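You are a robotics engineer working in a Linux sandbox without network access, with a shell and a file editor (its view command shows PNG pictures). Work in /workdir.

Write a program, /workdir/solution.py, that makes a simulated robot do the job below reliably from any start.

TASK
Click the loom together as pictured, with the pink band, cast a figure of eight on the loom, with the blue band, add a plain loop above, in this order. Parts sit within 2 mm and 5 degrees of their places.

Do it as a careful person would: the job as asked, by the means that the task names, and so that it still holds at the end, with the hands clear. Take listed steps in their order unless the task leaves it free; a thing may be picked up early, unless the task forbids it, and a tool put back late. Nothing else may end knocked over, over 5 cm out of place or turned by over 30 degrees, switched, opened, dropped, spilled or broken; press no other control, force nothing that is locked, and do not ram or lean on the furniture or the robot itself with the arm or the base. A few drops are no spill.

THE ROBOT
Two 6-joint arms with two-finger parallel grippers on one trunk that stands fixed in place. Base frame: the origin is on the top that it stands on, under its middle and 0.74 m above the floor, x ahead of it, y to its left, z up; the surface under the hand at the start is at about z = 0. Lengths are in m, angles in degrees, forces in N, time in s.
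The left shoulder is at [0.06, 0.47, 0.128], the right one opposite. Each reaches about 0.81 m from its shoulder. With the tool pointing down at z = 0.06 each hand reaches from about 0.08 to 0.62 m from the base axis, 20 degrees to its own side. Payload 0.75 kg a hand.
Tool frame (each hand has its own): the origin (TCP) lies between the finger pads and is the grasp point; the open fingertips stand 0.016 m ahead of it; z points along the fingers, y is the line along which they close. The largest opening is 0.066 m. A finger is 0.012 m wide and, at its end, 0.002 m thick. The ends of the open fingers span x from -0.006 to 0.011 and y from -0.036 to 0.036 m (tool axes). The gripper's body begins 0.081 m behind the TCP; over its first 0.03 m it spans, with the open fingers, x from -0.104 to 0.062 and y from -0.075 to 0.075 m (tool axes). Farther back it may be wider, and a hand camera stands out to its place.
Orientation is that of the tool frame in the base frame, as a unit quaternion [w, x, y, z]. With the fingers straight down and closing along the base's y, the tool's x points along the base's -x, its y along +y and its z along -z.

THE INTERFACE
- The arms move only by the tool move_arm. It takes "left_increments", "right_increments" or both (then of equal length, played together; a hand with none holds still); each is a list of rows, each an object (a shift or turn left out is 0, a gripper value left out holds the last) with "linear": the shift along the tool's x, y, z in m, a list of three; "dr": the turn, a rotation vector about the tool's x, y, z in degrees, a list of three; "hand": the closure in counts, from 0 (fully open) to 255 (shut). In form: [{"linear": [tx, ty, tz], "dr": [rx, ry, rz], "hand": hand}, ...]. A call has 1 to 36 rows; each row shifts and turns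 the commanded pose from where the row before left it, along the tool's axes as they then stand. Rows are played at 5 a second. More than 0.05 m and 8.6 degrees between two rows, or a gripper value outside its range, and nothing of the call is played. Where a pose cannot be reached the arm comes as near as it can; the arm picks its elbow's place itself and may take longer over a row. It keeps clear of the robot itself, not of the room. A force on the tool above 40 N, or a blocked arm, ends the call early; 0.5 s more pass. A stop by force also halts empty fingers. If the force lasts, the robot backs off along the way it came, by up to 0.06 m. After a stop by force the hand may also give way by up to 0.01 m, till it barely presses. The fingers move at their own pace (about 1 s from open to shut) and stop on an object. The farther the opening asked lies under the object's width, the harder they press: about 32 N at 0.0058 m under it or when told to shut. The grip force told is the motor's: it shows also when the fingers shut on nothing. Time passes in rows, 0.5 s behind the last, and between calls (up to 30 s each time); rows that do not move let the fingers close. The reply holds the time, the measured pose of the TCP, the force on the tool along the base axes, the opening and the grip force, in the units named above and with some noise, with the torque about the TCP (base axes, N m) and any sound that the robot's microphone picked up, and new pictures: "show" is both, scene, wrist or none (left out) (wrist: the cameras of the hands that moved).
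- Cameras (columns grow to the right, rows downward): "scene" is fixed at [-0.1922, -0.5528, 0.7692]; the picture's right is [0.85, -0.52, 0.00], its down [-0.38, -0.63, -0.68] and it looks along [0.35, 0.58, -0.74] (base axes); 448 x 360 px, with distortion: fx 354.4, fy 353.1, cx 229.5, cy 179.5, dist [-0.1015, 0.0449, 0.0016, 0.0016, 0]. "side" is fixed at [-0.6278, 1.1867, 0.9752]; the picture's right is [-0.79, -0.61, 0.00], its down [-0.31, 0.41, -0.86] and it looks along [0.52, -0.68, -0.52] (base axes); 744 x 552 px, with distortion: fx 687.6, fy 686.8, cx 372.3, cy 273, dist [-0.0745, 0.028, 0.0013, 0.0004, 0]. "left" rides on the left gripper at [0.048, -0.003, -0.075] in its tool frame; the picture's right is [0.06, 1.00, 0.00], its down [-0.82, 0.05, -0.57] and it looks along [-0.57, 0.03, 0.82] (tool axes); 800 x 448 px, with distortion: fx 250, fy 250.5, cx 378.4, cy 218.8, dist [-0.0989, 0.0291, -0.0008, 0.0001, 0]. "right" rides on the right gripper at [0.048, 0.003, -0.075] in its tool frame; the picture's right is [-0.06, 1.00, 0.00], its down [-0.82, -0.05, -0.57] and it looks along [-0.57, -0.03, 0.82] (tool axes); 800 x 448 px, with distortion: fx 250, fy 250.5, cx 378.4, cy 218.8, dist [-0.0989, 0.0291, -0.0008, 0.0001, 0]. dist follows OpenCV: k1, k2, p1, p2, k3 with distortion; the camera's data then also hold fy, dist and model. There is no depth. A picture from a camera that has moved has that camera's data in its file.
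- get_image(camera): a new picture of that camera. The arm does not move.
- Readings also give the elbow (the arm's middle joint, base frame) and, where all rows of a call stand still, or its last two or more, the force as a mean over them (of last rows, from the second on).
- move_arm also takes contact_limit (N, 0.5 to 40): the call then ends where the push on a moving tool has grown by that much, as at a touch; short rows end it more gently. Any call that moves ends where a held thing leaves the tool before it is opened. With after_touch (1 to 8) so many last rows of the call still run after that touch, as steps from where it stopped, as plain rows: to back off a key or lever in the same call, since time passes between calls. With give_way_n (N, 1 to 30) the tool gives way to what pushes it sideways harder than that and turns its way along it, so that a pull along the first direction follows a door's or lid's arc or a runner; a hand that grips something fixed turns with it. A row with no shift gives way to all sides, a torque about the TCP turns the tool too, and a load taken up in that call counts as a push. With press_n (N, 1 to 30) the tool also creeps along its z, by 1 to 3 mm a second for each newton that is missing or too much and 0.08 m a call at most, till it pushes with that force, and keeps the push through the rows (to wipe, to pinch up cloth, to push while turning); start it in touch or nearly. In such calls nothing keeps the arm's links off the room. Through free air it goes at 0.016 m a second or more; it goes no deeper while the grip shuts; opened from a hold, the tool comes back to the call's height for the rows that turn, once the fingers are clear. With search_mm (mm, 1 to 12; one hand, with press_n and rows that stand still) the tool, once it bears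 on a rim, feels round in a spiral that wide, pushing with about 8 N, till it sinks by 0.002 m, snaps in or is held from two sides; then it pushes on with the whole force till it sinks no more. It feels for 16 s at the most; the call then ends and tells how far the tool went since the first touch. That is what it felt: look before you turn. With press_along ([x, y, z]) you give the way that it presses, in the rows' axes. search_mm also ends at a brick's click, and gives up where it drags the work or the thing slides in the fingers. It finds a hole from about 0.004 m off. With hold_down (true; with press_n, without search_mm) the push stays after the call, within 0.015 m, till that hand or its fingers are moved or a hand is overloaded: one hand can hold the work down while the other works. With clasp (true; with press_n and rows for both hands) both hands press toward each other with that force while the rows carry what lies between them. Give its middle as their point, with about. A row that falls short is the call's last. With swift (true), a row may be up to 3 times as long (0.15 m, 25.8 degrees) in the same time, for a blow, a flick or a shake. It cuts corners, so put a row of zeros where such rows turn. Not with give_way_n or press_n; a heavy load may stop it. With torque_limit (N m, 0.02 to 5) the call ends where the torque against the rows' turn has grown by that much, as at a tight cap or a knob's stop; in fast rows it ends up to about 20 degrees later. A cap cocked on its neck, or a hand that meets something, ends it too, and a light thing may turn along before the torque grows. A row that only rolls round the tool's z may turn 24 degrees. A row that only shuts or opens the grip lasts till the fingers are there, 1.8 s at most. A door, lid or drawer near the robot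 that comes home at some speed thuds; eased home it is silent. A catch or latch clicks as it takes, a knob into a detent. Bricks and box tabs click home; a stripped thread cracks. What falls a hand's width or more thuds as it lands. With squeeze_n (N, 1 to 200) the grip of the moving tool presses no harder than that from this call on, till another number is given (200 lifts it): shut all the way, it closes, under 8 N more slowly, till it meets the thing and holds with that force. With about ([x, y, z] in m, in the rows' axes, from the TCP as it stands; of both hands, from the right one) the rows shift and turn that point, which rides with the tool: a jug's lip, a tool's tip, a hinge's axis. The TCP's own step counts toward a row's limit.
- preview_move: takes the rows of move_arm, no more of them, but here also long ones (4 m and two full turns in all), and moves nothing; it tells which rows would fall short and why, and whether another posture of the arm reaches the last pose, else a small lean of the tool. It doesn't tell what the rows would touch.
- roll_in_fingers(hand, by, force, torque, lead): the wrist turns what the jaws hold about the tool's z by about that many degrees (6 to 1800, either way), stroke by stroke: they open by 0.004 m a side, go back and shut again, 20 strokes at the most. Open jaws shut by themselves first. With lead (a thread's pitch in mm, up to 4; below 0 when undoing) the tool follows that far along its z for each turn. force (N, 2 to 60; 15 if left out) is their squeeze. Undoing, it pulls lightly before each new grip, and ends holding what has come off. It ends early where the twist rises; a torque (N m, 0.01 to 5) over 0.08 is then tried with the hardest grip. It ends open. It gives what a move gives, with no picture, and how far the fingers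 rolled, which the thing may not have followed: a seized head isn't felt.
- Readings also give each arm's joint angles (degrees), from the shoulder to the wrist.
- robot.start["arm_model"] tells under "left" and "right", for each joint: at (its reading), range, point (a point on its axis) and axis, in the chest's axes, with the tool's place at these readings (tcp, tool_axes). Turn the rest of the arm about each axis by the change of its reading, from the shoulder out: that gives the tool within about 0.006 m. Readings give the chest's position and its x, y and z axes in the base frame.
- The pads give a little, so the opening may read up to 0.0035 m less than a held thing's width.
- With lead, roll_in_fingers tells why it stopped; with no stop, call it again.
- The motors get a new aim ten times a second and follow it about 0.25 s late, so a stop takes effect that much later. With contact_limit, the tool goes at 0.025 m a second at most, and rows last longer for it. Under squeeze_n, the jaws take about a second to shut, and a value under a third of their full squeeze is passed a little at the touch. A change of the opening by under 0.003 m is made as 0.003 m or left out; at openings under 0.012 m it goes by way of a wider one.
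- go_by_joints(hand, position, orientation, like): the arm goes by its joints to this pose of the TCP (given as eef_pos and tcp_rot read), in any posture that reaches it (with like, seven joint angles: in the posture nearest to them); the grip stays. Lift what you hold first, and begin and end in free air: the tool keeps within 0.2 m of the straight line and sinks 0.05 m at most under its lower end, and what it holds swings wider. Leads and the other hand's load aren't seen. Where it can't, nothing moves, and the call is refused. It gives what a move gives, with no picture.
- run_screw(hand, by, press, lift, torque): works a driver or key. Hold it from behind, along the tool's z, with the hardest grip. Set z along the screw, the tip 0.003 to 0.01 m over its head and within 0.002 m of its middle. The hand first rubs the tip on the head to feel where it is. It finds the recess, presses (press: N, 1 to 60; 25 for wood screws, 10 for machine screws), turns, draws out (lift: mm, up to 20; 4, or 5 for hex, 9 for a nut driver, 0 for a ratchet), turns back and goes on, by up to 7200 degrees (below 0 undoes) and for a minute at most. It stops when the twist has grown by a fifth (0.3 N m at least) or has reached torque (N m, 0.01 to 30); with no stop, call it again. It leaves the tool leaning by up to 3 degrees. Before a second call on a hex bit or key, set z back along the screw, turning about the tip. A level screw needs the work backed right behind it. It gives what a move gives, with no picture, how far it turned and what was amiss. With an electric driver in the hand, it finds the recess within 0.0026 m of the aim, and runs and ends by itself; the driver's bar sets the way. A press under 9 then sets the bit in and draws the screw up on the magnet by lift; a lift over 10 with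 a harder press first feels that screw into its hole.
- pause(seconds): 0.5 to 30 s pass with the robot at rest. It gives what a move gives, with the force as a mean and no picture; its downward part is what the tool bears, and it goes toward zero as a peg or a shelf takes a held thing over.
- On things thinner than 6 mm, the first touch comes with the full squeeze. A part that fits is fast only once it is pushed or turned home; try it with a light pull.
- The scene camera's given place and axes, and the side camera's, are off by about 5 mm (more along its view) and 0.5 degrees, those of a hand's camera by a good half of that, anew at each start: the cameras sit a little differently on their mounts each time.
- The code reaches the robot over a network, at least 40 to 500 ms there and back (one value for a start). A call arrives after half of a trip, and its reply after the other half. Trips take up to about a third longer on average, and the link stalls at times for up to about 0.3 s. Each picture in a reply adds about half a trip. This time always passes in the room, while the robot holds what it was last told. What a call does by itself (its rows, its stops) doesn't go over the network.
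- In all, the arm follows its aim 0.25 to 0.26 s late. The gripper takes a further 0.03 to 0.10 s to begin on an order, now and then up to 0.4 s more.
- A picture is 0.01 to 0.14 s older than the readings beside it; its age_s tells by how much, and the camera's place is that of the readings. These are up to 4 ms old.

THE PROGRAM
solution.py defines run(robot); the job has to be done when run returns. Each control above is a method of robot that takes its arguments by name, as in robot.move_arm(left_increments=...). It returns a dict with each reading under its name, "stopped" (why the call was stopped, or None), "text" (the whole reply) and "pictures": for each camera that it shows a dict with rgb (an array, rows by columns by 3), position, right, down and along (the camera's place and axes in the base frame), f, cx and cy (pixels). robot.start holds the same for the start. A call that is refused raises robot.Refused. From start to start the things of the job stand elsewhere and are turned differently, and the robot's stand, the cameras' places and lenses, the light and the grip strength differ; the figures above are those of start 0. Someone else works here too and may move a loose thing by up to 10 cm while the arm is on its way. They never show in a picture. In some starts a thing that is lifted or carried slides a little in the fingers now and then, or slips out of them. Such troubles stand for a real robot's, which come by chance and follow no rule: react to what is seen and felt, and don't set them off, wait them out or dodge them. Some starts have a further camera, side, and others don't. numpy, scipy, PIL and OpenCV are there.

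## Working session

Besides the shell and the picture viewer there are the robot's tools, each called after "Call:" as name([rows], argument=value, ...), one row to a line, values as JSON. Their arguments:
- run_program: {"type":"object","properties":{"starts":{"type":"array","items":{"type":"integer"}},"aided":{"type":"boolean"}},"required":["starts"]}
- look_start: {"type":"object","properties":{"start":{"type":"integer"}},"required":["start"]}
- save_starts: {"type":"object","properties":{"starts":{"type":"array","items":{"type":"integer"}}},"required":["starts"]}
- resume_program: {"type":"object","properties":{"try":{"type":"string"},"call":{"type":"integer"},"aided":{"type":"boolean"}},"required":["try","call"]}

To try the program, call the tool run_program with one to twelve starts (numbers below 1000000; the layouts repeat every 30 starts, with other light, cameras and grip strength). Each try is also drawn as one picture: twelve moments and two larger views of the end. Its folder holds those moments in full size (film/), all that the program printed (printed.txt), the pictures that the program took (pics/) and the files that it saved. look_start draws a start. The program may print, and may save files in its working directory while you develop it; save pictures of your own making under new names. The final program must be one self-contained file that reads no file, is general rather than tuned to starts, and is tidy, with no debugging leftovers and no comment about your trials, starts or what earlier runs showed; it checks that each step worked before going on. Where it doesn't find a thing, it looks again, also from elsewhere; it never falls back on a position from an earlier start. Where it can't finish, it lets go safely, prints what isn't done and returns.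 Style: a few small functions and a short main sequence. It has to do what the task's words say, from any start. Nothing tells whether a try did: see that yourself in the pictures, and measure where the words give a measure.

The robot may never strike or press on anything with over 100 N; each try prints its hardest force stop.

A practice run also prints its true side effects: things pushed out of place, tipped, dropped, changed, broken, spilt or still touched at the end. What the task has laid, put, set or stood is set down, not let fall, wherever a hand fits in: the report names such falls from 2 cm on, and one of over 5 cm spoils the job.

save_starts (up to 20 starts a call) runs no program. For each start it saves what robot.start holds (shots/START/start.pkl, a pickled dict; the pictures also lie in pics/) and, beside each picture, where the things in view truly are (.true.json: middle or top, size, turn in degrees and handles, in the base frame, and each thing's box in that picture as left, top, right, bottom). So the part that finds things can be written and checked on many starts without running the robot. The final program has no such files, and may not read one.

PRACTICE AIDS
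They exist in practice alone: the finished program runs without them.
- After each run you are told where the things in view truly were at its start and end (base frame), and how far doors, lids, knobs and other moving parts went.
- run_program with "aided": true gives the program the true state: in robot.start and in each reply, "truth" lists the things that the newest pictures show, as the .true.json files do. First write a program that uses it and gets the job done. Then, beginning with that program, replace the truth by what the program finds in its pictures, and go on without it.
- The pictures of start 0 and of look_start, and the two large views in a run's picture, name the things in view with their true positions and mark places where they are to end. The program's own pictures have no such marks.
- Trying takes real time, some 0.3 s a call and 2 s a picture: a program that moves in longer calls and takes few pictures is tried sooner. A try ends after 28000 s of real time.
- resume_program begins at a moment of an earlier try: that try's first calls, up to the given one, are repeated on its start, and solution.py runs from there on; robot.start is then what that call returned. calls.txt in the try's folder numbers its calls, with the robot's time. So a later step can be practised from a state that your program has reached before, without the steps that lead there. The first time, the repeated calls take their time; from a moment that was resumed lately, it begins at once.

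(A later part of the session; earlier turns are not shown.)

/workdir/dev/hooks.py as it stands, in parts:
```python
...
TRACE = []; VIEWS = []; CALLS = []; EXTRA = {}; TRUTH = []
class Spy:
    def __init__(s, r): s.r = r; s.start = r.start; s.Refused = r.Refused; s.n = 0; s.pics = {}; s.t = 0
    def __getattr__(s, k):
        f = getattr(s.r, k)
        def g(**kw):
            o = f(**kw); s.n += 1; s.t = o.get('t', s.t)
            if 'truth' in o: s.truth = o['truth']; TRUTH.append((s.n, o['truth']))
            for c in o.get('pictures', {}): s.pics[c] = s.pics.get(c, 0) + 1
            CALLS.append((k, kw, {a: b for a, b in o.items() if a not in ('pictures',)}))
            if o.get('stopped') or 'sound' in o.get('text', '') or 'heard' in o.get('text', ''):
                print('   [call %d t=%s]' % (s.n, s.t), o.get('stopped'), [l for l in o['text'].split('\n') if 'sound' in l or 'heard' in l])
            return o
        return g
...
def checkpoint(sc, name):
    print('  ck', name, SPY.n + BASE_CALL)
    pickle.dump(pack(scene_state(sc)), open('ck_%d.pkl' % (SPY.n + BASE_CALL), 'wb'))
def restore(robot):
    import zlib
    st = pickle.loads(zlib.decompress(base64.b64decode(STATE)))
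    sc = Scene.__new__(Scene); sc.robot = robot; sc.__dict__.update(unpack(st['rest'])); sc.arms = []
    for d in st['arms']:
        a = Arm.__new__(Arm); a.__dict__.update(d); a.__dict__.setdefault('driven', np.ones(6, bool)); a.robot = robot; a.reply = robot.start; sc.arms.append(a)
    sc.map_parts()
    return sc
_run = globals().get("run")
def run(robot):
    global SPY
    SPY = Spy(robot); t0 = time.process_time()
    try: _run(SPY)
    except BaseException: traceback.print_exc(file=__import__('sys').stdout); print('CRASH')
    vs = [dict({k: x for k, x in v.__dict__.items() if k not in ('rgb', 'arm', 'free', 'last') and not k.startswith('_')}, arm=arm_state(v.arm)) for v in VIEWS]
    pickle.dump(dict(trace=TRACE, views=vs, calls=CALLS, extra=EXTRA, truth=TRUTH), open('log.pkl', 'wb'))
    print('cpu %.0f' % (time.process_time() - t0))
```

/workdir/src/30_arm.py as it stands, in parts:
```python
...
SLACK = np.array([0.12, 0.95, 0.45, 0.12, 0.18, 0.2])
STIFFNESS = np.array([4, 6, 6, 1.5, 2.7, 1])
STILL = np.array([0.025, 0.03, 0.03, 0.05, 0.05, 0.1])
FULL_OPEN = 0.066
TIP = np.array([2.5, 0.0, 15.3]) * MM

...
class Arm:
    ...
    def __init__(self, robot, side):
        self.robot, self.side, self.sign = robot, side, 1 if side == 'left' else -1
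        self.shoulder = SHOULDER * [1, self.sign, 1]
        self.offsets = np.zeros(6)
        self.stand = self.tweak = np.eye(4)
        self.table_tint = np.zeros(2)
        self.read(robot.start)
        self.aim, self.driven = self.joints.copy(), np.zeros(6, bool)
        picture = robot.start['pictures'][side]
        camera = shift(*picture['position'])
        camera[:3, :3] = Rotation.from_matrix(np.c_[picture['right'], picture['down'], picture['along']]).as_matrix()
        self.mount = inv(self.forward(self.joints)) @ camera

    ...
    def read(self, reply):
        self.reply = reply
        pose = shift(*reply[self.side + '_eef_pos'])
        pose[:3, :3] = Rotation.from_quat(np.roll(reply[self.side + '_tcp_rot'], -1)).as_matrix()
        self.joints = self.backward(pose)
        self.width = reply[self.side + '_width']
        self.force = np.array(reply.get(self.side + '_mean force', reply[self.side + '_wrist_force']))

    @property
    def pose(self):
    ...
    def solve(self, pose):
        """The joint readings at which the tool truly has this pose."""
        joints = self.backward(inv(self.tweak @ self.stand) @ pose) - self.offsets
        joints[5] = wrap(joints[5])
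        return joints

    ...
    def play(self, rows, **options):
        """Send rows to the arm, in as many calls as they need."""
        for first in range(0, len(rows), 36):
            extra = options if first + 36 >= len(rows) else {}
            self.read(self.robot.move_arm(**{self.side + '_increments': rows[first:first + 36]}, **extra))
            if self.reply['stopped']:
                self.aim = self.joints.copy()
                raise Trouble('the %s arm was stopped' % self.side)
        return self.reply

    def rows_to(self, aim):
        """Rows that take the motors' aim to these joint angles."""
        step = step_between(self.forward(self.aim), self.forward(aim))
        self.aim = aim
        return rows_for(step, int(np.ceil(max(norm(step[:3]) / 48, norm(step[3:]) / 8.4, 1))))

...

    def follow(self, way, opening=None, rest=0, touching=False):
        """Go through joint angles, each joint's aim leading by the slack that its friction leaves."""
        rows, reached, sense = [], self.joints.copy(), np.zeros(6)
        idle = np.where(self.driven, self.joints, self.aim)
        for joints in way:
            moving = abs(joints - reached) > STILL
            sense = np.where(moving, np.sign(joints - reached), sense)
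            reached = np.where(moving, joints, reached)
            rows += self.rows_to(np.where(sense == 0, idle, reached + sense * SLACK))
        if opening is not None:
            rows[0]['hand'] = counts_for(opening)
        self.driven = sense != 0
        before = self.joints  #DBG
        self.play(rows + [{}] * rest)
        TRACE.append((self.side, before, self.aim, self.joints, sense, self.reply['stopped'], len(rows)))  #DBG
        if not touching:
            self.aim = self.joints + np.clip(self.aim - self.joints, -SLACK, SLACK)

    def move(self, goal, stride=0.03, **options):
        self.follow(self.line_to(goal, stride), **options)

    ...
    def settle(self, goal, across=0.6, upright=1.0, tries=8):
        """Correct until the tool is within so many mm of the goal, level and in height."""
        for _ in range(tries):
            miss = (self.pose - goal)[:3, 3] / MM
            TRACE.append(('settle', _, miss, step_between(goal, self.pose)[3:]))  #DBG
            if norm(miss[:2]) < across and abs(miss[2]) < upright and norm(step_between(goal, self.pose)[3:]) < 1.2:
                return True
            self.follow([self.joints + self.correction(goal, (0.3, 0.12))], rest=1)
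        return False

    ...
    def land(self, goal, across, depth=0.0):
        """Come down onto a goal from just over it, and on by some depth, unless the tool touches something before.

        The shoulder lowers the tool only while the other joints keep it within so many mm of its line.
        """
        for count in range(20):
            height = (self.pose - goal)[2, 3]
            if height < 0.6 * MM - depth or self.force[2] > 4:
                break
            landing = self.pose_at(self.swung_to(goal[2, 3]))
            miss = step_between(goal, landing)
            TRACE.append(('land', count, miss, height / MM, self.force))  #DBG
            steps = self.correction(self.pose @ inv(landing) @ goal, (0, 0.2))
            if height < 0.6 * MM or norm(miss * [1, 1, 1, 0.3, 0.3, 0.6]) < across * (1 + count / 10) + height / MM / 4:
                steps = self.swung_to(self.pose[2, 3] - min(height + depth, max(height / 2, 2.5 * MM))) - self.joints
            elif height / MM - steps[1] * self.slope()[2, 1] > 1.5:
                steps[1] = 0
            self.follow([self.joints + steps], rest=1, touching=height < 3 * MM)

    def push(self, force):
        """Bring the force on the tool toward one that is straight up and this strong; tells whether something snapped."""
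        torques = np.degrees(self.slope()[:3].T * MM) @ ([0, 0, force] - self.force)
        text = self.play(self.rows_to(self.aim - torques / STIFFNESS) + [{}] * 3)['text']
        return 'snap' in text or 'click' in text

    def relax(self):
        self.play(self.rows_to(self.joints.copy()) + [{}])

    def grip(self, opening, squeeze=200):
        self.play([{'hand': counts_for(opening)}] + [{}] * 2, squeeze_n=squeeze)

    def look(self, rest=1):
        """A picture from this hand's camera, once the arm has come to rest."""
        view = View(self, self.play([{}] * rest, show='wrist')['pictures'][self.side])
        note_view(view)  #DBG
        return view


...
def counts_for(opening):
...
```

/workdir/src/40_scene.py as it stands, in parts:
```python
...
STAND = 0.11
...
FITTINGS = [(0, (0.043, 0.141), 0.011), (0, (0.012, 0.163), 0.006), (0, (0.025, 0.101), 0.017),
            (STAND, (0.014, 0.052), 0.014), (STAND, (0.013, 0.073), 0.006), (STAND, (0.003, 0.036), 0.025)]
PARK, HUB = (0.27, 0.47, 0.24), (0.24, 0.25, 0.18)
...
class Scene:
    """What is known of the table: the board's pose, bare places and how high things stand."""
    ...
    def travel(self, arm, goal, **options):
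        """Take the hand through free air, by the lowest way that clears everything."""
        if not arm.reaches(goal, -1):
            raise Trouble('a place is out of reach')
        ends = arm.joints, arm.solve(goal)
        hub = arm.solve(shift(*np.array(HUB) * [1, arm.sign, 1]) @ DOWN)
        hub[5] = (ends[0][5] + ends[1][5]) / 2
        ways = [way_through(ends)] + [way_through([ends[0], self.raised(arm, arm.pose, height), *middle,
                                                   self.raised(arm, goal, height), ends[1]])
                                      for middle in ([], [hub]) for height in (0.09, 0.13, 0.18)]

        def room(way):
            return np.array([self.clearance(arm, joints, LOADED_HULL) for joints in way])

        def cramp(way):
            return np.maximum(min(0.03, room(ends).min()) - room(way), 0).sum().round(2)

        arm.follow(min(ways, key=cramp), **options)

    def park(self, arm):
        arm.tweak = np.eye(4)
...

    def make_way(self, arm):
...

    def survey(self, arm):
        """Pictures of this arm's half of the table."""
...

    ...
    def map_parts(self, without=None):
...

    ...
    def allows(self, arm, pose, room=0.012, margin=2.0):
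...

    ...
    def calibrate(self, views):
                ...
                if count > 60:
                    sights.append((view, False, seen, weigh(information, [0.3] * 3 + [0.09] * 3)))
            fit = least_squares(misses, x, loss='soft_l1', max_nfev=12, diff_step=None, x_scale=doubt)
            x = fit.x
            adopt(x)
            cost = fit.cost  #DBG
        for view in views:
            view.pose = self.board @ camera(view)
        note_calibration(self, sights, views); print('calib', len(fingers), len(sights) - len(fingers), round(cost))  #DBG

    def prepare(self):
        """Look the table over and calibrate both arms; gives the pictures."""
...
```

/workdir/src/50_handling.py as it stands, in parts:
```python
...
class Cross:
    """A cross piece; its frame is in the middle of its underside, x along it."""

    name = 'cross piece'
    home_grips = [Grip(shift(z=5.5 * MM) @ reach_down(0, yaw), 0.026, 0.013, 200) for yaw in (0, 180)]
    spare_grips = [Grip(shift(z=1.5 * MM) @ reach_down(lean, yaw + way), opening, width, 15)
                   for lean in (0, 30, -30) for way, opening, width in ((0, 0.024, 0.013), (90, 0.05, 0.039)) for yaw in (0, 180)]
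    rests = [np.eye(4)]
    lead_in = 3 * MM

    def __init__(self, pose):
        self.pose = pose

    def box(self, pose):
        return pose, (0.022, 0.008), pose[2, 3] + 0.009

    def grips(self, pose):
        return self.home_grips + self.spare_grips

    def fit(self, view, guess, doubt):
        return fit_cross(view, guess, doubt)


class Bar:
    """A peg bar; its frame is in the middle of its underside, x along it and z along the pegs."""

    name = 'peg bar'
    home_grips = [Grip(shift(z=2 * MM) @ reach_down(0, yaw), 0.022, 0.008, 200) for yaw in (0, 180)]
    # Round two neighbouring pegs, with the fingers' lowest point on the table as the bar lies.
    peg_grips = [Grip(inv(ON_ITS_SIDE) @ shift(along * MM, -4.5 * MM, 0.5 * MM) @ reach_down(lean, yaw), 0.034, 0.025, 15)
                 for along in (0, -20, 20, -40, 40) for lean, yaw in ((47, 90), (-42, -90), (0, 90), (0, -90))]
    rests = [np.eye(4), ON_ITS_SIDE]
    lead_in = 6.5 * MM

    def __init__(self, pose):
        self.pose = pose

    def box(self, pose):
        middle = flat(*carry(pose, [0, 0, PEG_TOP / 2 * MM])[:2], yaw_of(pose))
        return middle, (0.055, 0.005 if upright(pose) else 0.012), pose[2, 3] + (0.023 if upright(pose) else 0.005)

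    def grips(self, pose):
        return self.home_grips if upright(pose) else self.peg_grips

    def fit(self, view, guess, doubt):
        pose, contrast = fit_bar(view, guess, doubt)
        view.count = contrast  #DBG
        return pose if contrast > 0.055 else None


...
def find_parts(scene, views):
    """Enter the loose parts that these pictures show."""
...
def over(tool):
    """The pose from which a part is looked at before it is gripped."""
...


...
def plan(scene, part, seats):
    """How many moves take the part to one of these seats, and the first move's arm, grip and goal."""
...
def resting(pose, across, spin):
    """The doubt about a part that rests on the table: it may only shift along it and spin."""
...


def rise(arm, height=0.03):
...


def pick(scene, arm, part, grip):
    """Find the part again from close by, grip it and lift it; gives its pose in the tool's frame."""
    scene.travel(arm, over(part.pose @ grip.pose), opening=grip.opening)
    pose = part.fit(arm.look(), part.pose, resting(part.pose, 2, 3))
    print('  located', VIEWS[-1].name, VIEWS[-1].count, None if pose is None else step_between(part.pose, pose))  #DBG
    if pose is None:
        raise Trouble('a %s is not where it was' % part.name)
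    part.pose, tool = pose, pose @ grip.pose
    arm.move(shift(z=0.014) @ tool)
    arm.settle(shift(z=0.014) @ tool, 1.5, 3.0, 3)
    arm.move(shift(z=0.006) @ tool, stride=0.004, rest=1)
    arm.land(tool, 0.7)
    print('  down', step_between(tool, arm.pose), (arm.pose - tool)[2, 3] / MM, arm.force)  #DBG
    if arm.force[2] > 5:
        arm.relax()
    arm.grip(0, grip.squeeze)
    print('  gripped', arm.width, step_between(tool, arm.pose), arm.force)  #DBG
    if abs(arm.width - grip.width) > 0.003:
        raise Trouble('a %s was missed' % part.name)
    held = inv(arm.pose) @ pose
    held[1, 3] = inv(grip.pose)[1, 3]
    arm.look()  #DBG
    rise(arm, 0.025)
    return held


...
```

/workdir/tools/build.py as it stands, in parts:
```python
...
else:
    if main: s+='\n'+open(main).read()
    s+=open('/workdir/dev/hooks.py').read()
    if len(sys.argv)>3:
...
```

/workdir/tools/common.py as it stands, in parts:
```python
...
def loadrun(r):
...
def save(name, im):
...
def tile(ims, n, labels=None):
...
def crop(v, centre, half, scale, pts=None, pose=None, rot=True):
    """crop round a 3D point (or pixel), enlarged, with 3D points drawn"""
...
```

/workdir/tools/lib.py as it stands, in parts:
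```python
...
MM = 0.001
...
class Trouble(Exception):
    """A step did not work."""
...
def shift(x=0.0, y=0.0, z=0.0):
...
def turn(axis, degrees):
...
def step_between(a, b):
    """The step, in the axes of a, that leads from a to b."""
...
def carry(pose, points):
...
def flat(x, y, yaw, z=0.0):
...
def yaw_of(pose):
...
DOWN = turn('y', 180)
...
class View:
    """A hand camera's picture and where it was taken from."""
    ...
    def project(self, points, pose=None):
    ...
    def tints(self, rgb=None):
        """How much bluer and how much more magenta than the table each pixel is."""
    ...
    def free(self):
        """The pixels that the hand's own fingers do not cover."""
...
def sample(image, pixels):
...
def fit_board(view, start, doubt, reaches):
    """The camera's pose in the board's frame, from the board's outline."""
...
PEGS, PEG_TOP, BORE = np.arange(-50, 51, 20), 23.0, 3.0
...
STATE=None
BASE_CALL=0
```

View /workdir/v/a.png

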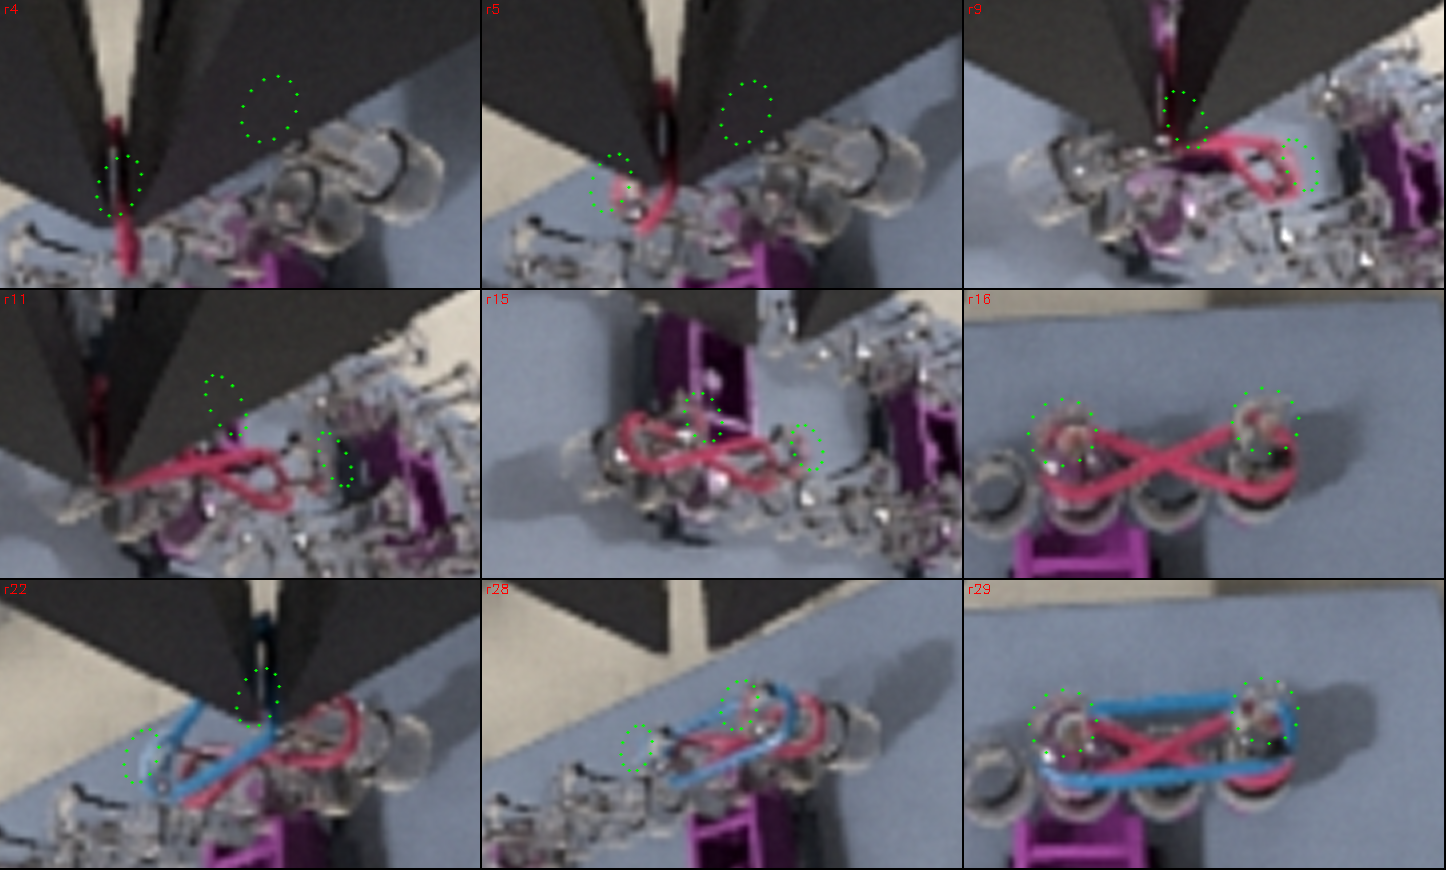

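```bash
cd /workdir && grep -h -i "heard\|sound" runs/026_start0/printed.txt | head -5; cp -r src src_bak1 && python3 - <<'E'
import re
p='src/30_arm.py'; s=open(p).read()
s=s.replace("""        self.read(robot.start)
        self.aim, self.driven = self.joints.copy(), np.zeros(6, bool)
""","""        self.snapped = False
        self.read(robot.start)
        self.aim, self.slack = self.joints.copy(), SLACK
        self.sense, self.driven = np.zeros(6), np.zeros(6, bool)
""")
s=s.replace("""        self.force = np.array(reply.get(self.side + '_mean force', reply[self.side + '_wrist_force']))
""","""        self.force = np.array(reply.get(self.side + '_mean force', reply[self.side + '_wrist_force']))
        self.snapped |= 'snap' in reply.get('text', '')
""")
a=s.index("    def follow("); b=s.index("    def move(")
s=s[:a]+'''    def follow(self, way, opening=None):
        """Go through joint angles, each joint's aim leading by the slack that its friction leaves."""
        rows, start, reached, sense = [], self.joints, self.joints, np.zeros(6)
        idle = np.where(self.driven, self.joints, self.aim)
        for joints in way:
            moving = abs(joints - reached) > STILL
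            sense = np.where(moving, np.sign(joints - reached), sense)
            reached = np.where(moving, joints, reached)
            rows += self.rows_to(np.where(sense == 0, idle, reached + sense * self.slack))
        if opening is not None:
            rows[0]['hand'] = counts_for(opening)
        self.driven = sense != 0
        self.play(rows + [{}])
        TRACE.append((self.side, start, reached, self.joints, sense, self.sense, self.slack, self.force, len(rows)))  #DBG
        if self.force[2] < TOUCH:
            turned_back = (sense * self.sense < 0) & (abs(reached - start) < 3)
            self.slack = np.clip(self.slack + turned_back * (reached - self.joints) * sense / 2, SLACK / 3, 1.6 * SLACK)
            lead = np.clip(self.aim - self.joints, -self.slack, self.slack)
            self.aim = self.joints + np.where(self.driven, sense * self.slack, lead)
        self.sense = np.where(self.driven, sense, self.sense)

'''+s[b:]
s=s.replace("FULL_OPEN = 0.066\n","FULL_OPEN, TOUCH = 0.066, 4.0\n")
s=s.replace("(0.3, 0.12))], rest=1)","(0.3, 0.12))])")
s=s.replace("or self.force[2] > 4:","or self.force[2] > TOUCH:")
s=s.replace("self.follow([self.joints + steps], rest=1, touching=height < 3 * MM)","self.follow([self.joints + steps])")
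s=s.replace('''this strong; tells whether something snapped."""''','''this strong."""''')
s=s.replace("""        text = self.play(self.rows_to(self.aim - torques / STIFFNESS) + [{}] * 3)['text']
        return 'snap' in text or 'click' in text
""","""        self.play(self.rows_to(self.aim - torques / STIFFNESS) + [{}] * 3)
""")
s=s.replace("""    def look(self, rest=1):
        \"\"\"A picture from this hand's camera, once the arm has come to rest.\"\"\"
        view = View(self, self.play([{}] * rest, show='wrist')""","""    def look(self):
        \"\"\"A picture from this hand's camera, once the arm has come to rest.\"\"\"
        view = View(self, self.play([{}], show='wrist')""")
s=s.replace("""                raise Trouble('the %s arm was stopped' % self.side)""","""                raise Trouble('the %s arm was stopped (%s)' % (self.side, self.reply['stopped']))""")
open(p,'w').write(s)

p='src/40_scene.py'; s=open(p).read()
s=s.replace("for height in (0.09, 0.13, 0.18)]","for height in (0.07, 0.09, 0.13, 0.18)]")
s=s.replace("(STAND, (0.014, 0.052), 0.014)","(STAND, (0.014, 0.052), 0.015)")
s=s.replace("print('calib'","say('calib'")
open(p,'w').write(s)

p='src/50_handling.py'; s=open(p).read()
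s=s.replace(", rest=1)",")").replace("print(","say(")
s=s.replace("    lead_in = 3 * MM\n","    lead_in, ways = 3 * MM, (0, 180)\n").replace("    lead_in = 6.5 * MM\n","    lead_in, ways = 6.5 * MM, (0,)\n")
a=s.index("def pick(")
s=s[:a]+'''def descend(arm, tool):
    """Bring the open fingers down to a pose from over it."""
    arm.move(shift(z=0.014) @ tool)
    arm.settle(shift(z=0.014) @ tool, 1.5, 3.0, 3)
    for _ in range(3):
        arm.move(shift(z=0.006) @ tool, stride=0.004)
        n = len(TRACE)  #DBG
        arm.land(tool, 0.7)
        miss = (arm.pose - tool)[:3, 3] / MM
        say('  down', sum(t[0] == 'land' for t in TRACE[n:]), miss, step_between(tool, arm.pose)[3:], arm.force)  #DBG
        if abs(miss[2]) < 1.2 and norm(miss[:2]) < 1.5:
            break
    if arm.force[2] > 5:
        arm.relax()


def pick(scene, arm, part, grip):
    """Find the part again from close by, grip it and lift it; gives its pose in the tool's frame."""
    scene.travel(arm, over(part.pose @ grip.pose), opening=grip.opening)
    pose = part.fit(arm.look(), part.pose, resting(part.pose, 2, 3))
    say('  located', VIEWS[-1].name, VIEWS[-1].count, None if pose is None else step_between(part.pose, pose))  #DBG
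    if pose is None:
        raise Trouble('a %s is not where it was' % part.name)
    part.pose = pose
    descend(arm, pose @ grip.pose)
    arm.grip(0, grip.squeeze)
    say('  gripped', arm.width, step_between(pose @ grip.pose, arm.pose), arm.force)  #DBG
    if abs(arm.width - grip.width) > 0.003:
        raise Trouble('a %s was missed' % part.name)
    held = inv(arm.pose) @ pose
    held[1, 3] = inv(grip.pose)[1, 3]
    rise(arm, 0.025)
    return held


def let_go(arm, opening):
    arm.relax()
    arm.grip(opening)
    rise(arm)


def put_down(scene, arm, part, grip, held, goal):
    scene.travel(arm, shift(z=0.02) @ goal @ inv(held))
    pose = part.fit(arm.look(), arm.pose @ held, [1.5, 1.5, 1.5, 3, 3, 3])  #DBG
    say('  carried', VIEWS[-1].name, VIEWS[-1].count, None if pose is None else step_between(arm.pose @ held, pose), arm.width)  #DBG
    tool = goal @ inv(held)
    arm.move(shift(z=0.005) @ tool, stride=0.008)
    arm.land(tool, 1.5, 2 * MM)
    say('  put', step_between(tool, arm.pose), arm.force)  #DBG
    part.pose = shift(*(arm.pose @ held - goal)[:2, 3]) @ goal
    let_go(arm, grip.opening)


def sight_board(scene, arm):
    """A picture, with the arm's calibration touched up so that it shows the board in its place."""
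    view = arm.look()
    seen, _, count = fit_board(view, inv(scene.board) @ view.pose, [1.0] * 3 + [0.1] * 3, (8, 4, 3))
    if count > 60:
        arm.tweak = scene.board @ seen @ inv(view.pose) @ arm.tweak
        say('  tweak', count, (scene.board @ seen - view.pose)[:3, 3] / MM)  #DBG
        view.pose = scene.board @ seen
    return view


def click_in(scene, arm, part, grip, held, seat):
    """Line the part up with its seat and push it home."""
    scene.travel(arm, shift(z=0.03) @ seat @ inv(held))
    arm.snapped = False
    for x, y in ((0, 0), (0, 0), (0.8, 0), (-0.8, 0), (0, 0.7), (0, -0.7)):
        arm.move(shift(z=part.lead_in + 0.006) @ seat @ inv(held), stride=0.008)
        pose = part.fit(sight_board(scene, arm), arm.pose @ held, [2, 0.7, 0.6, 0.5, 1, 1.5])
        say('  in hand', VIEWS[-1].name, VIEWS[-1].count, None if pose is None else step_between(arm.pose @ held, pose))  #DBG
        if pose is None:
            raise Trouble('a %s was lost' % part.name)
        held = inv(arm.pose) @ pose
        n = len(TRACE)  #DBG
        arm.land(seat @ shift(x * MM, y * MM, part.lead_in) @ inv(held), 0.4, part.lead_in)
        say('  landed', sum(t[0] == 'land' for t in TRACE[n:]), step_between(seat, arm.pose @ held), arm.force)  #DBG
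        for force in range(7, 35, 3):
            if arm.snapped or force > 13 and (arm.pose @ held - seat)[2, 3] > 3 * MM:
                break
            arm.push(force)
            say('  push', force, step_between(seat, arm.pose @ held), arm.force, arm.snapped)  #DBG
        if arm.snapped or force == 34:
            break
        arm.relax()
    let_go(arm, grip.opening)
    pose = part.fit(sight_board(scene, arm), seat, [1, 1, 1, 0.5, 0.5, 1])
    say('  seated', arm.snapped, VIEWS[-1].name, VIEWS[-1].count, None if pose is None else step_between(seat, pose))  #DBG
    if not arm.snapped:
        raise Trouble('a %s did not snap in' % part.name)
    part.pose = seat
    scene.loose.remove(part)
    scene.seated.append(part)


def look_again(scene):
    views = []
    for arm in scene.arms:
        scene.make_way(arm)
        views += scene.survey(arm)
    find_parts(scene, views)
    say('found', [(p.name[0], p.pose[:2, 3] * 1e3) for p in scene.loose])  #DBG


def fill_seat(scene, kind, seat):
    """Bring the handiest part of a kind to a seat and click it in."""
    seats = [scene.board @ seat @ turn('z', yaw) for yaw in kind.ways]
    for _ in range(8):
        plans = []
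        for part in scene.loose:
            if isinstance(part, kind):
                try:
                    plans.append((*plan(scene, part, seats), part))
                except Trouble:
                    pass
        if not plans:
            look_again(scene)
            continue
        count, (arm, grip, goal), part = min(plans, key=lambda entry: entry[0])
        say(kind.name, count, arm.side, part.pose[:2, 3] / MM, '->', goal[:2, 3] / MM, np.round(yaw_of(goal)), 'tilt', np.round(np.degrees(np.arccos(-(part.pose @ grip.pose)[2, 2]))))  #DBG
        scene.map_parts(without=part)
        scene.make_way(arm)
        try:
            held = pick(scene, arm, part, grip)
            if count == 1:
                return click_in(scene, arm, part, grip, held, goal)
            put_down(scene, arm, part, grip, held, goal)
            checkpoint(scene, 'put down')  #DBG
        except Trouble as trouble:
            trouble_seen(scene, arm, trouble)  #DBG
            if 'snap' in str(trouble) or arm.width > 0.004 and abs(arm.width - grip.opening) > 0.003:
                raise
            let_go(arm, grip.opening)
            look_again(scene)
    raise Trouble('no %s could be brought to its seat' % kind.name)
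'''
open(p,'w').write(s)
E
cat > src/60_bands.py <<'E'


# ---------------------------------------------------------------- the bands

# How a band shows in a picture's tints, whether it is crossed, and how far down the pegs it goes (mm).
Band = namedtuple('Band', 'name shade crossed depth')
PINK = Band('pink band', lambda blue, magenta: np.minimum(-blue / 0.3, magenta / 0.5), True, 11)
BLUE = Band('blue band', lambda blue, magenta: np.minimum((blue - 0.55) / 0.4, (0.25 - magenta) / 0.2), False, 6)
RING, RING_MIDDLE, PINCH = 8.3 * MM, 15 * MM, 2.5 * MM
SEAT, ROW = 13.6 * MM, 16.7 * MM
# The arm that casts, the frame on top of the first peg with x toward the second, and the hand's spins (degrees).
Casting = namedtuple('Casting', 'arm pegs spin twist')


def trace(view, band, curves):
    """Along which of these curves a band shows best, and how well (0 to 1)."""
    shown = np.float32(np.clip(band.shade(*view.tints()), 0, 1)) * view.free
    scores = sample(shown, view.project(np.array(curves))).mean(1)
    return scores.argmax(), scores.max()


def arc(ring):
    """Points on the upper half of a ring whose axis is its frame's x."""
    angles = np.radians(np.arange(-75, 76, 7.5))
    return carry(ring, RING * np.c_[0 * angles, np.sin(angles), np.cos(angles)])


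def pinches(ring):
    """Tool poses that take a standing ring's top by its faces."""
    return [ring @ turn('x', lean) @ shift(z=RING - PINCH) @ turn('z', yaw) @ DOWN @ shift(*-TIP)
            for lean in (0, 15, -15, 30, -30) for yaw in (90, -90)]


def first_allowed(scene, arm, poses):
    for pose in poses:
        if scene.allows(arm, pose, margin=4) and arm.solve(pose)[2] > 35 and scene.allows(arm, shift(z=0.03) @ pose):
            return pose
    raise Trouble('a place is out of reach')


def take_band(scene, arm, band):
    """Find a band in the stand by its colour, pinch its top and lift it out."""
    ring = scene.board @ shift(STAND, 0, RING_MIDDLE)
    for height, along, step in ((0.05, 45, 1), (0.025, 5, 0.5)):
        scene.travel(arm, shift(z=height) @ first_allowed(scene, arm, pinches(ring)), opening=0.03)
        rings = [ring @ shift(x * MM, y * MM) for x in np.arange(-6, 6.1, 0.5) for y in np.arange(-along, along, step)]
        best, score = trace(arm.look(), band, [arc(place) for place in rings])
        say('  ring', VIEWS[-1].name, round(score, 2), step_between(scene.board @ shift(STAND, 0, RING_MIDDLE), rings[best])[:2])  #DBG
        if score < 0.15:
            raise Trouble('the %s is not in the stand' % band.name)
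        ring = rings[best]
    arm.grip(0.014)
    descend(arm, first_allowed(scene, arm, pinches(ring)))
    arm.grip(0)
    rise(arm, 0.04)


def holds_band(view, band):
    """Whether the band hangs out beyond the fingertips."""
    pinch = view.arm.pose @ shift(*TIP)
    rings = [pinch @ turn('x', swing) @ shift(z=RING - PINCH) @ turn('z', 90) for swing in range(-60, 61, 5)]
    best, score = trace(view, band, [arc(ring) for ring in rings])
    say('  holds', view.name, round(score, 2), best * 5 - 60, view.arm.width)  #DBG
    return score > 0.15


def route(casting, band):
    """Tool poses that hook a band on the first peg and stretch it, lower it behind the second, and leave it."""
    start, end, low = casting.spin, casting.spin + casting.twist * band.crossed, -band.depth
    twisting = [(12, 5, spin) for spin in np.linspace(start, end, 4)[1:] if band.crossed]
    legs = ([(3, 30, start), (2, 14, start), (2, 4, start), (12, 4, start), *twisting, (27, 4, end)],
            [(27, -3, end), (27, low, end)], [(31, low + 1, end), (38, low + 6, end), (38, 20, end)])
    return [[casting.pegs @ shift(x * MM, 0, z * MM) @ turn('y', 45) @ turn('z', 90 + spin) @ DOWN @ shift(*-TIP)
             for x, z, spin in leg] for leg in legs]


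def choose_casting(scene):
    """The last two pegs of a row, at which the nearer arm can go the whole route."""
    for arm in sorted(scene.arms, key=lambda arm: norm(arm.shoulder - scene.board[:3, 3])):
        for spin, twist in ((0, 180), (15, 165), (-15, 180), (15, 150), (-30, 180), (30, 150)):
            for row, sense in ((ROW, 1), (ROW, -1), (-ROW, 1), (-ROW, -1)):
                pegs = scene.board @ flat(row, 0.09 * arm.sign, 90 * arm.sign, SEAT + PEG_TOP * MM)
                casting = Casting(arm, pegs, spin * sense, twist * sense)
                poses = sum(route(casting, PINK), [])
                if all(scene.allows(arm, pose, margin=4) for pose in poses) and abs(
                        np.diff([arm.solve(pose)[5] for pose in poses])).max() < 90:
                    return casting
    raise Trouble('no two pegs are within reach')


def steer(arm, poses, within=1.0):
    for pose in poses:
        arm.move(pose, stride=0.005)
        arm.settle(pose, within, within, 4)
        say('    steer', step_between(pose, arm.pose), arm.force)  #DBG


def is_hooked(view, band, pegs):
    """Whether a strand of the stretched band runs up to the first peg."""
    strands = [carry(pegs, np.linspace([3, y, z], [10, y * closing, z + 1], 8) * MM)
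               for y in np.arange(-4, 4.1, 0.5) for z in (-5, -3) for closing in (0.5, 1)]
    score = trace(view, band, strands)[1]
    say('  hooked', view.name, round(score, 2))  #DBG
    return score > 0.4


def lies_cast(view, band, pegs):
    """Whether both strands of the band run from peg to peg as they should."""
    half = np.array([-2, 2] if band.crossed else [3.4, 3.4])
    heights = [(a, b) for a in np.arange(-15, 0, 0.5) for b in np.arange(-15, 0, 0.5)]
    curves = [np.concatenate([carry(pegs, np.linspace([4.5, side * half[0], a], [15.5, side * half[1], b], 12) * MM)
                              for side in (-1, 1)]) for a, b in heights]
    best, score = trace(view, band, curves)
    say('  cast', band.name, view.name, round(score, 2), heights[best])  #DBG
    return score > 0.5


def look_at_pegs(scene, casting):
    spots = [casting.pegs @ shift(0.01, 0, 0.035) @ turn('z', yaw) @ turn('y', tilt) @ DOWN
             for tilt in (0, 20, -20) for yaw in (90, -90)]
    scene.travel(casting.arm, first_allowed(scene, casting.arm, spots), opening=FULL_OPEN)
    return sight_board(scene, casting.arm)


def cast(scene, band):
    """Take a band from the stand and lay it round the two pegs."""
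    scene.map_parts()
    casting = choose_casting(scene)
    arm, (hooking, lowering, leaving) = casting.arm, route(casting, band)
    say(band.name, arm.side, casting.spin, casting.twist, (inv(scene.board) @ casting.pegs)[:2, 3] / MM); EXTRA['A'] = casting.pegs  #DBG
    scene.make_way(arm)
    take_band(scene, arm, band)
    for _ in range(3):
        scene.travel(arm, hooking[0])
        if not holds_band(sight_board(scene, arm), band):
            raise Trouble('the %s was lost' % band.name)
        checkpoint(scene, 'band in hand')  #DBG
        steer(arm, hooking[1:])
        if is_hooked(arm.look(), band, casting.pegs):
            break
        rise(arm)
    else:
        raise Trouble('the %s did not catch on a peg' % band.name)
    steer(arm, lowering)
    arm.grip(0.004)
    steer(arm, leaving, 3.0)
    view = look_at_pegs(scene, casting)
    if not all(lies_cast(view, laid, casting.pegs) for laid in {PINK, band}):
        raise Trouble('the %s does not lie as it should' % band.name)
E
cat > src/70_main.py <<'E'


# ---------------------------------------------------------------- the job

JOB = ([('cross piece %d' % (n + 1), fill_seat, Cross, flat(0, y, 0, SEAT))
        for n, y in enumerate((0.09, 0.03, -0.03, -0.09))]
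       + [('peg bar %d' % (n + 1), fill_seat, Bar, flat(x, y, -90, SEAT))
          for n, (x, y) in enumerate(((ROW, 0.06), (ROW, -0.06), (-ROW, 0.06), (-ROW, -0.06)))]
       + [('the pink figure of eight', cast, PINK), ('the blue loop', cast, BLUE)])


def run(robot):
    scene, left = Scene(robot), list(JOB)
    try:
        if STATE: scene = restore(robot); left = left[scene.done:]  #DBG
        else:  #DBG
         find_parts(scene, scene.prepare()[:12])
        say('found', [(p.name[0], p.pose[:2, 3] * 1e3) for p in scene.loose])  #DBG
        while left:
            scene.done = len(JOB) - len(left); checkpoint(scene, 'before ' + left[0][0])  #DBG
            _, step, *details = left[0]
            step(scene, *details)
            left.pop(0)
    except (Trouble, robot.Refused) as trouble:
        print('Stopped, as %s. Not done: %s.' % (trouble, ', '.join(name for name, *_ in left)))
    for arm in scene.arms:
        scene.park(arm)
E
python3 - <<'E'
p='/workdir/dev/hooks.py'; s=open(p).read()
s=s.replace("class Spy:","""def say(*a):
    with open('dbg.txt', 'a') as f: print(*a, file=f)
def trouble_seen(scene, arm, trouble):
    print('TROUBLE', SPY.n + BASE_CALL, trouble, 'w=%.4f' % arm.width); say('TROUBLE', SPY.n + BASE_CALL, trouble, arm.width, arm.pose[:3, 3] / MM, arm.reply['text'][-300:] if arm.reply['stopped'] else '')
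    checkpoint(scene, 'trouble')
class Spy:""")
s=s.replace("print('   [call %d t=%s]' % (s.n, s.t)","say('   [call %d t=%s]' % (s.n + BASE_CALL, s.t)")
s=s.replace("    print('  ck', name","    say('  ck', name")
s=s.replace("a.__dict__.setdefault('driven', np.ones(6, bool));","[a.__dict__.setdefault(*kv) for kv in (('driven', np.ones(6, bool)), ('sense', np.zeros(6)), ('slack', SLACK), ('snapped', False))];")
s=s.replace("    sc.map_parts()\n    return sc","    sc.map_parts(); sc.__dict__.setdefault('done', len(sc.seated))\n    return sc")
s=s.replace("print('cpu %.0f' % (time.process_time() - t0))","print('cpu %.0f calls %d t %.0f' % (time.process_time() - t0, SPY.n, SPY.t))")
open(p,'w').write(s)
E
python3 tools/build.py lib && python3 tools/build.py dev - runs/026_start0/ck_478.pkl && grep -h -o "heard[^\\\\]*" runs/026_start0/printed.txt | sort | uniq -c
```

```text
   [call 42 t=490.9] None ['heard: snap']
   [call 100 t=561.1] None ['heard: snap']
   [call 151 t=627.8] None ['heard: snap']
   [call 217 t=712.3] None ['heard: snap']
      4 heard: snap']
```

Call:
resume_program(try="026_start0", call=478, aided=true)

```text
start 0: the program ran to its end; ended at 717 s after 0 calls; force stops 0; side effects: none; picture: runs/030_start0/film.png
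truly, at the start (base frame, m): cross piece middle [0.259, -0.112, 0.005], turned -147.0 degrees; cross piece middle [0.063, -0.325, 0.005], turned 63.0 degrees; cross piece middle [0.353, -0.039, 0.005], turned -43.0 degrees; cross piece middle [0.254, -0.192, 0.005], turned 102.0 degrees; peg bar middle [0.09, 0.2, 0.004], turned 172.0 degrees; peg bar middle [0.325, 0.124, 0.004], turned -117.0 degrees; peg bar middle [0.196, 0.273, 0.004], turned -77.0 degrees; peg bar middle [0.254, 0.211, 0.004], turned 84.0 degrees; loom board middle [0.185, -0.03, 0.009], turned -90.0 degrees; cast-on chart middle [0.449, -0.25, 0.089], turned -90.0 degrees; leaflet middle [0.505, 0.191, 0.133], turned -93.0 degrees
truly, at the end (base frame, m): cross piece middle [0.185, 0.06, 0.019], turned 90.0 degrees; cross piece middle [0.185, -0.12, 0.019], turned -90.0 degrees; cross piece middle [0.185, -0.06, 0.019], turned -90.0 degrees; cross piece middle [0.185, 0.0, 0.019], turned -90.0 degrees; peg bar middle [0.202, 0.03, 0.026], turned -90.0 degrees; peg bar middle [0.168, 0.03, 0.026], turned -90.0 degrees; peg bar middle [0.202, -0.09, 0.026], turned -90.0 degrees; peg bar middle [0.168, -0.09, 0.026], turned -90.0 degrees; pink band middle [0.295, -0.004, 0.015]; loom board middle [0.185, -0.03, 0.009], turned -90.0 degrees; blue band middle [0.295, -0.056, 0.015]; cast-on chart middle [0.449, -0.25, 0.089], turned -90.0 degrees; notebook middle [0.485, -0.59, 0.007], turned -82.0 degrees; leaflet middle [0.505, 0.191, 0.133], turned -93.0 degrees
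Traceback (most recent call last):
  File "solution.py", line 1430, in run
    try: _run(SPY)
         ~~~~^^^^^
  File "solution.py", line 1357, in run
    scene, left = Scene(robot), list(JOB)
                  ~~~~~^^^^^^^
  File "solution.py", line 698, in __init__
    self.arms = [Arm(robot, 'left'), Arm(robot, 'right')]
                                     ~~~^^^^^^^^^^^^^^^^
  File "solution.py", line 419, in __init__
    picture = robot.start['pictures'][side]
              ~~~~~~~~~~~~~~~~~~~~~~~^^^^^^
KeyError: 'right'
CRASH
cpu 0 calls 0 t 0
```

```bash
cd /workdir && python3 - <<'E'
p='src/70_main.py'; s=open(p).read()
s=s.replace("""    scene, left = Scene(robot), list(JOB)
    try:
        if STATE: scene = restore(robot); left = left[scene.done:]  #DBG
        else:  #DBG
         find_parts(scene, scene.prepare()[:12])
""","""    scene, left = Scene(robot), list(JOB)
    try:
        find_parts(scene, scene.prepare()[:12])
        if STATE: left = left[scene.done:]  #DBG
""")
open(p,'w').write(s)
p='dev/hooks.py'; s=open(p).read()
s=s.replace("""    SPY = Spy(robot); t0 = time.process_time()
""","""    SPY = Spy(robot); t0 = time.process_time()
    if STATE:
        g = globals(); cls, fp = Scene, find_parts
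        def once(*a): g['find_parts'] = fp
        def make(r):
            g['Scene'] = cls; sc = restore(r); cls.prepare = lambda s: []; g['find_parts'] = once; return sc
        if not globals().get('OWN_RESTORE'): g['Scene'] = make
""")
open(p,'w').write(s)
E
python3 tools/build.py dev - runs/026_start0/ck_478.pkl
```

```text
(no output)
```

Call:
resume_program(try="026_start0", call=478, aided=true)

```text
start 0: the program ran to its end; ended at 761 s after 25 calls; force stops 0; side effects: none; picture: runs/031_start0/film.png
truly, at the start (base frame, m): cross piece middle [0.259, -0.112, 0.005], turned -147.0 degrees; cross piece middle [0.063, -0.325, 0.005], turned 63.0 degrees; cross piece middle [0.353, -0.039, 0.005], turned -43.0 degrees; cross piece middle [0.254, -0.192, 0.005], turned 102.0 degrees; peg bar middle [0.09, 0.2, 0.004], turned 172.0 degrees; peg bar middle [0.325, 0.124, 0.004], turned -117.0 degrees; peg bar middle [0.196, 0.273, 0.004], turned -77.0 degrees; peg bar middle [0.254, 0.211, 0.004], turned 84.0 degrees; loom board middle [0.185, -0.03, 0.009], turned -90.0 degrees; cast-on chart middle [0.449, -0.25, 0.089], turned -90.0 degrees; leaflet middle [0.505, 0.191, 0.133], turned -93.0 degrees
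truly, at the end (base frame, m): cross piece middle [0.185, 0.06, 0.019], turned 90.0 degrees; cross piece middle [0.185, -0.12, 0.019], turned -90.0 degrees; cross piece middle [0.185, -0.06, 0.019], turned -90.0 degrees; cross piece middle [0.185, 0.0, 0.019], turned -90.0 degrees; peg bar middle [0.202, 0.03, 0.026], turned -90.0 degrees; peg bar middle [0.168, 0.03, 0.026], turned -90.0 degrees; peg bar middle [0.202, -0.09, 0.026], turned -90.0 degrees; peg bar middle [0.168, -0.09, 0.026], turned -90.0 degrees; pink band middle [0.271, -0.472, 0.218]; loom board middle [0.185, -0.03, 0.009], turned -90.0 degrees; blue band middle [0.295, -0.056, 0.015]; cast-on chart middle [0.449, -0.25, 0.089], turned -90.0 degrees; notebook middle [0.485, -0.59, 0.007], turned -82.0 degrees; leaflet middle [0.505, 0.191, 0.133], turned -93.0 degrees
Stopped, as the pink band was lost. Not done: the pink figure of eight, the blue loop.
cpu 0 calls 25 t 761
```

```bash
cd /workdir && cat runs/031_start0/dbg.txt
```

```text
found []
  ck before the pink figure of eight 478
pink band right 0 -180 [ 16.7 -90. ]
  ring r1 0.85 [-0. 23.]
  ring r2 0.92 [ 0. 24.]
  down 3 [-1.01  0.84 -1.31] [-0.33 -0.03  0.11] [-1.1 -3.7  0. ]
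  down 2 [-0.52 -1.76 -2.31] [-0.44  1.01  0.08] [-1.4 -4.6  0.6]
  down 4 [-0.29 -0.98 -0.85] [-0.19  0.61 -0.07] [-0.2 -0.5  0.7]
  tweak 306 [-0.   -0.75  0.18]
  holds r3 0.09 5 0.0019
```

```bash
cd /workdir/tools && cat > t41.py <<'E'
from common import *
log,V=loadrun(sys.argv[1])
for t in log['trace']:
    if t[0] in ('left','right'):
        side,start,reached,j,sense,ps,slack,f,n=t
        print(n,'want',(reached-start)[[0,1,2,4]],'lag',((reached-j)*np.where(sense==0,1,sense))[[0,1,2,4]],'rev',(sense*ps<0)[[0,1,2,4]]*1,'slack',slack[[0,1,2,4]],f[2])
    else: print('   ',t[0],t[1],t[2][:3],t[3] if t[0]=='land' else '')
E
python3 t41.py 031_start0 | head -60
cat > t42.py <<'E'
from common import *
log,V=loadrun(sys.argv[1]); v=V['r3']
pinch = v.pose @ inv(v.arm.mount) @ shift(*TIP)
pts=arc(pinch @ shift(z=RING - PINCH) @ turn('z', 90))
c=carry(pinch,[0,0,0.005])
import copy
w=copy.copy(v); w.rgb=v.rgb*(0.4+0.6*v.free[...,None])
u=V['r2']
save('a',tile([crop(v,c,50,4),crop(w,c,50,4,pts),crop(u,carry(u.pose@inv(u.arm.mount),[0,0,0.04]),50,4)],3))
E
python3 t42.py 031_start0
```

```text
22 want [-78.81 -78.45  72.96   5.66] lag [-3.67 -0.09 -0.89  0.36] rev [0 0 0 0] slack [0.12 0.95 0.45 0.18] 1.7
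21 want [ 63.23  60.6  -44.56 -15.86] lag [-0.09 -1.05 -0.36  0.1 ] rev [0 0 0 0] slack [0.12 0.95 0.45 0.18] 1.8
4 want [ 1.1   4.69 -5.58 -0.63] lag [-0.04  0.07  0.03  0.01] rev [0 0 1 0] slack [0.12 0.95 0.45 0.18] -0.8
1 want [ 0.    0.88  0.71 -1.13] lag [-0.01  0.14 -0.05 -0.02] rev [0 0 1 0] slack [0.12 0.95 0.45 0.18] 1.4
    settle 0 [-1.01  0.49  0.96] 
5 want [ 0.    0.61  0.67 -1.18] lag [-0.    0.09 -0.29 -0.25] rev [0 0 0 0] slack [0.12 0.95 0.42 0.18] 1.8
    land 0 [ 1.5  -0.02 -0.  ] 5.393918021498051
1 want [0.  0.3 0.  0. ] lag [ 0.02  0.09 -0.11  0.06] rev [0 0 0 0] slack [0.12 0.95 0.42 0.18] 0.3
    land 1 [ 1.85 -0.18 -0.  ] 3.0059378641920516
1 want [ 0.    0.    0.   -0.46] lag [ 0.01  0.02 -0.05  0.06] rev [0 0 0 0] slack [0.12 0.95 0.42 0.18] 0.1
    land 2 [-0.31  1.45 -0.  ] 3.0020040514102884
1 want [0.   0.27 0.   0.  ] lag [-0.04 -0.26  0.11  0.12] rev [0 0 0 0] slack [0.12 0.95 0.42 0.18] 0.0
4 want [-0.03 -0.62 -0.33  0.83] lag [-0.02  0.48 -0.14 -0.21] rev [1 1 1 1] slack [0.12 0.95 0.42 0.18] -2.8
    land 0 [ 0.99  0.68 -0.  ] 2.285803063879717
1 want [0.   0.25 0.   0.  ] lag [-0.03  0.25 -0.14  0.58] rev [0 1 0 0] slack [0.11 1.19 0.35 0.07] 1.2
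    land 1 [-0.18 -0.23 -0.  ] 1.5337269444899992
1 want [0.   0.17 0.   0.  ] lag [ 0.01 -0.32  0.11 -0.61] rev [0 0 0 0] slack [0.11 1.31 0.35 0.07] 0.6
5 want [ 0.   -0.98  0.1  -0.22] lag [ 0.   -0.49 -0.19 -0.21] rev [0 1 1 1] slack [0.11 1.31 0.35 0.07] -0.6
    land 0 [ 1.07  0.36 -0.  ] 9.603091567311601
1 want [0.   0.53 0.   0.  ] lag [-0.02  0.22  0.15 -0.09] rev [0 1 0 0] slack [0.11 1.07 0.26 0.06] 0.2
    land 1 [ 0.78  0.32 -0.  ] 7.5106364939269
1 want [0.   0.41 0.   0.  ] lag [ 0.05 -0.11 -0.04 -0.01] rev [0 0 0 0] slack [0.11 1.18 0.26 0.06] 0.2
    land 2 [ 1.04  0.28 -0.  ] 2.5622710272168794
1 want [0.   0.27 0.   0.  ] lag [-0.06  0.19 -0.09  0.13] rev [0 0 0 0] slack [0.11 1.18 0.26 0.06] 1.4
    land 3 [ 0.88  0.39 -0.  ] 1.3432440033234876
1 want [0.   0.15 0.   0.  ] lag [ 0.   -0.13  0.06 -0.04] rev [0 0 0 0] slack [0.11 1.18 0.26 0.06] 0.7
6 want [-0.03 -2.18 -3.93  6.11] lag [-0.04 -0.04  0.28  0.05] rev [0 1 1 1] slack [0.11 1.18 0.26 0.06] -3.2
20 want [ -9.26 -42.7   77.23 -54.91] lag [-0.02  0.39  0.12  0.16] rev [0 1 1 1] slack [0.11 1.15 0.26 0.06] 2.9
1 want [ 3.67  0.09 -0.89  0.36] lag [ 0.28 -0.46  0.16  0.19] rev [1 1 1 0] slack [0.12 0.95 0.45 0.18] -2.0
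16 want [-53.58 -22.66 -25.95  68.36] lag [-1.19 -0.9   0.95  0.62] rev [0 1 1 1] slack [0.11 1.15 0.26 0.06] -3.0
```

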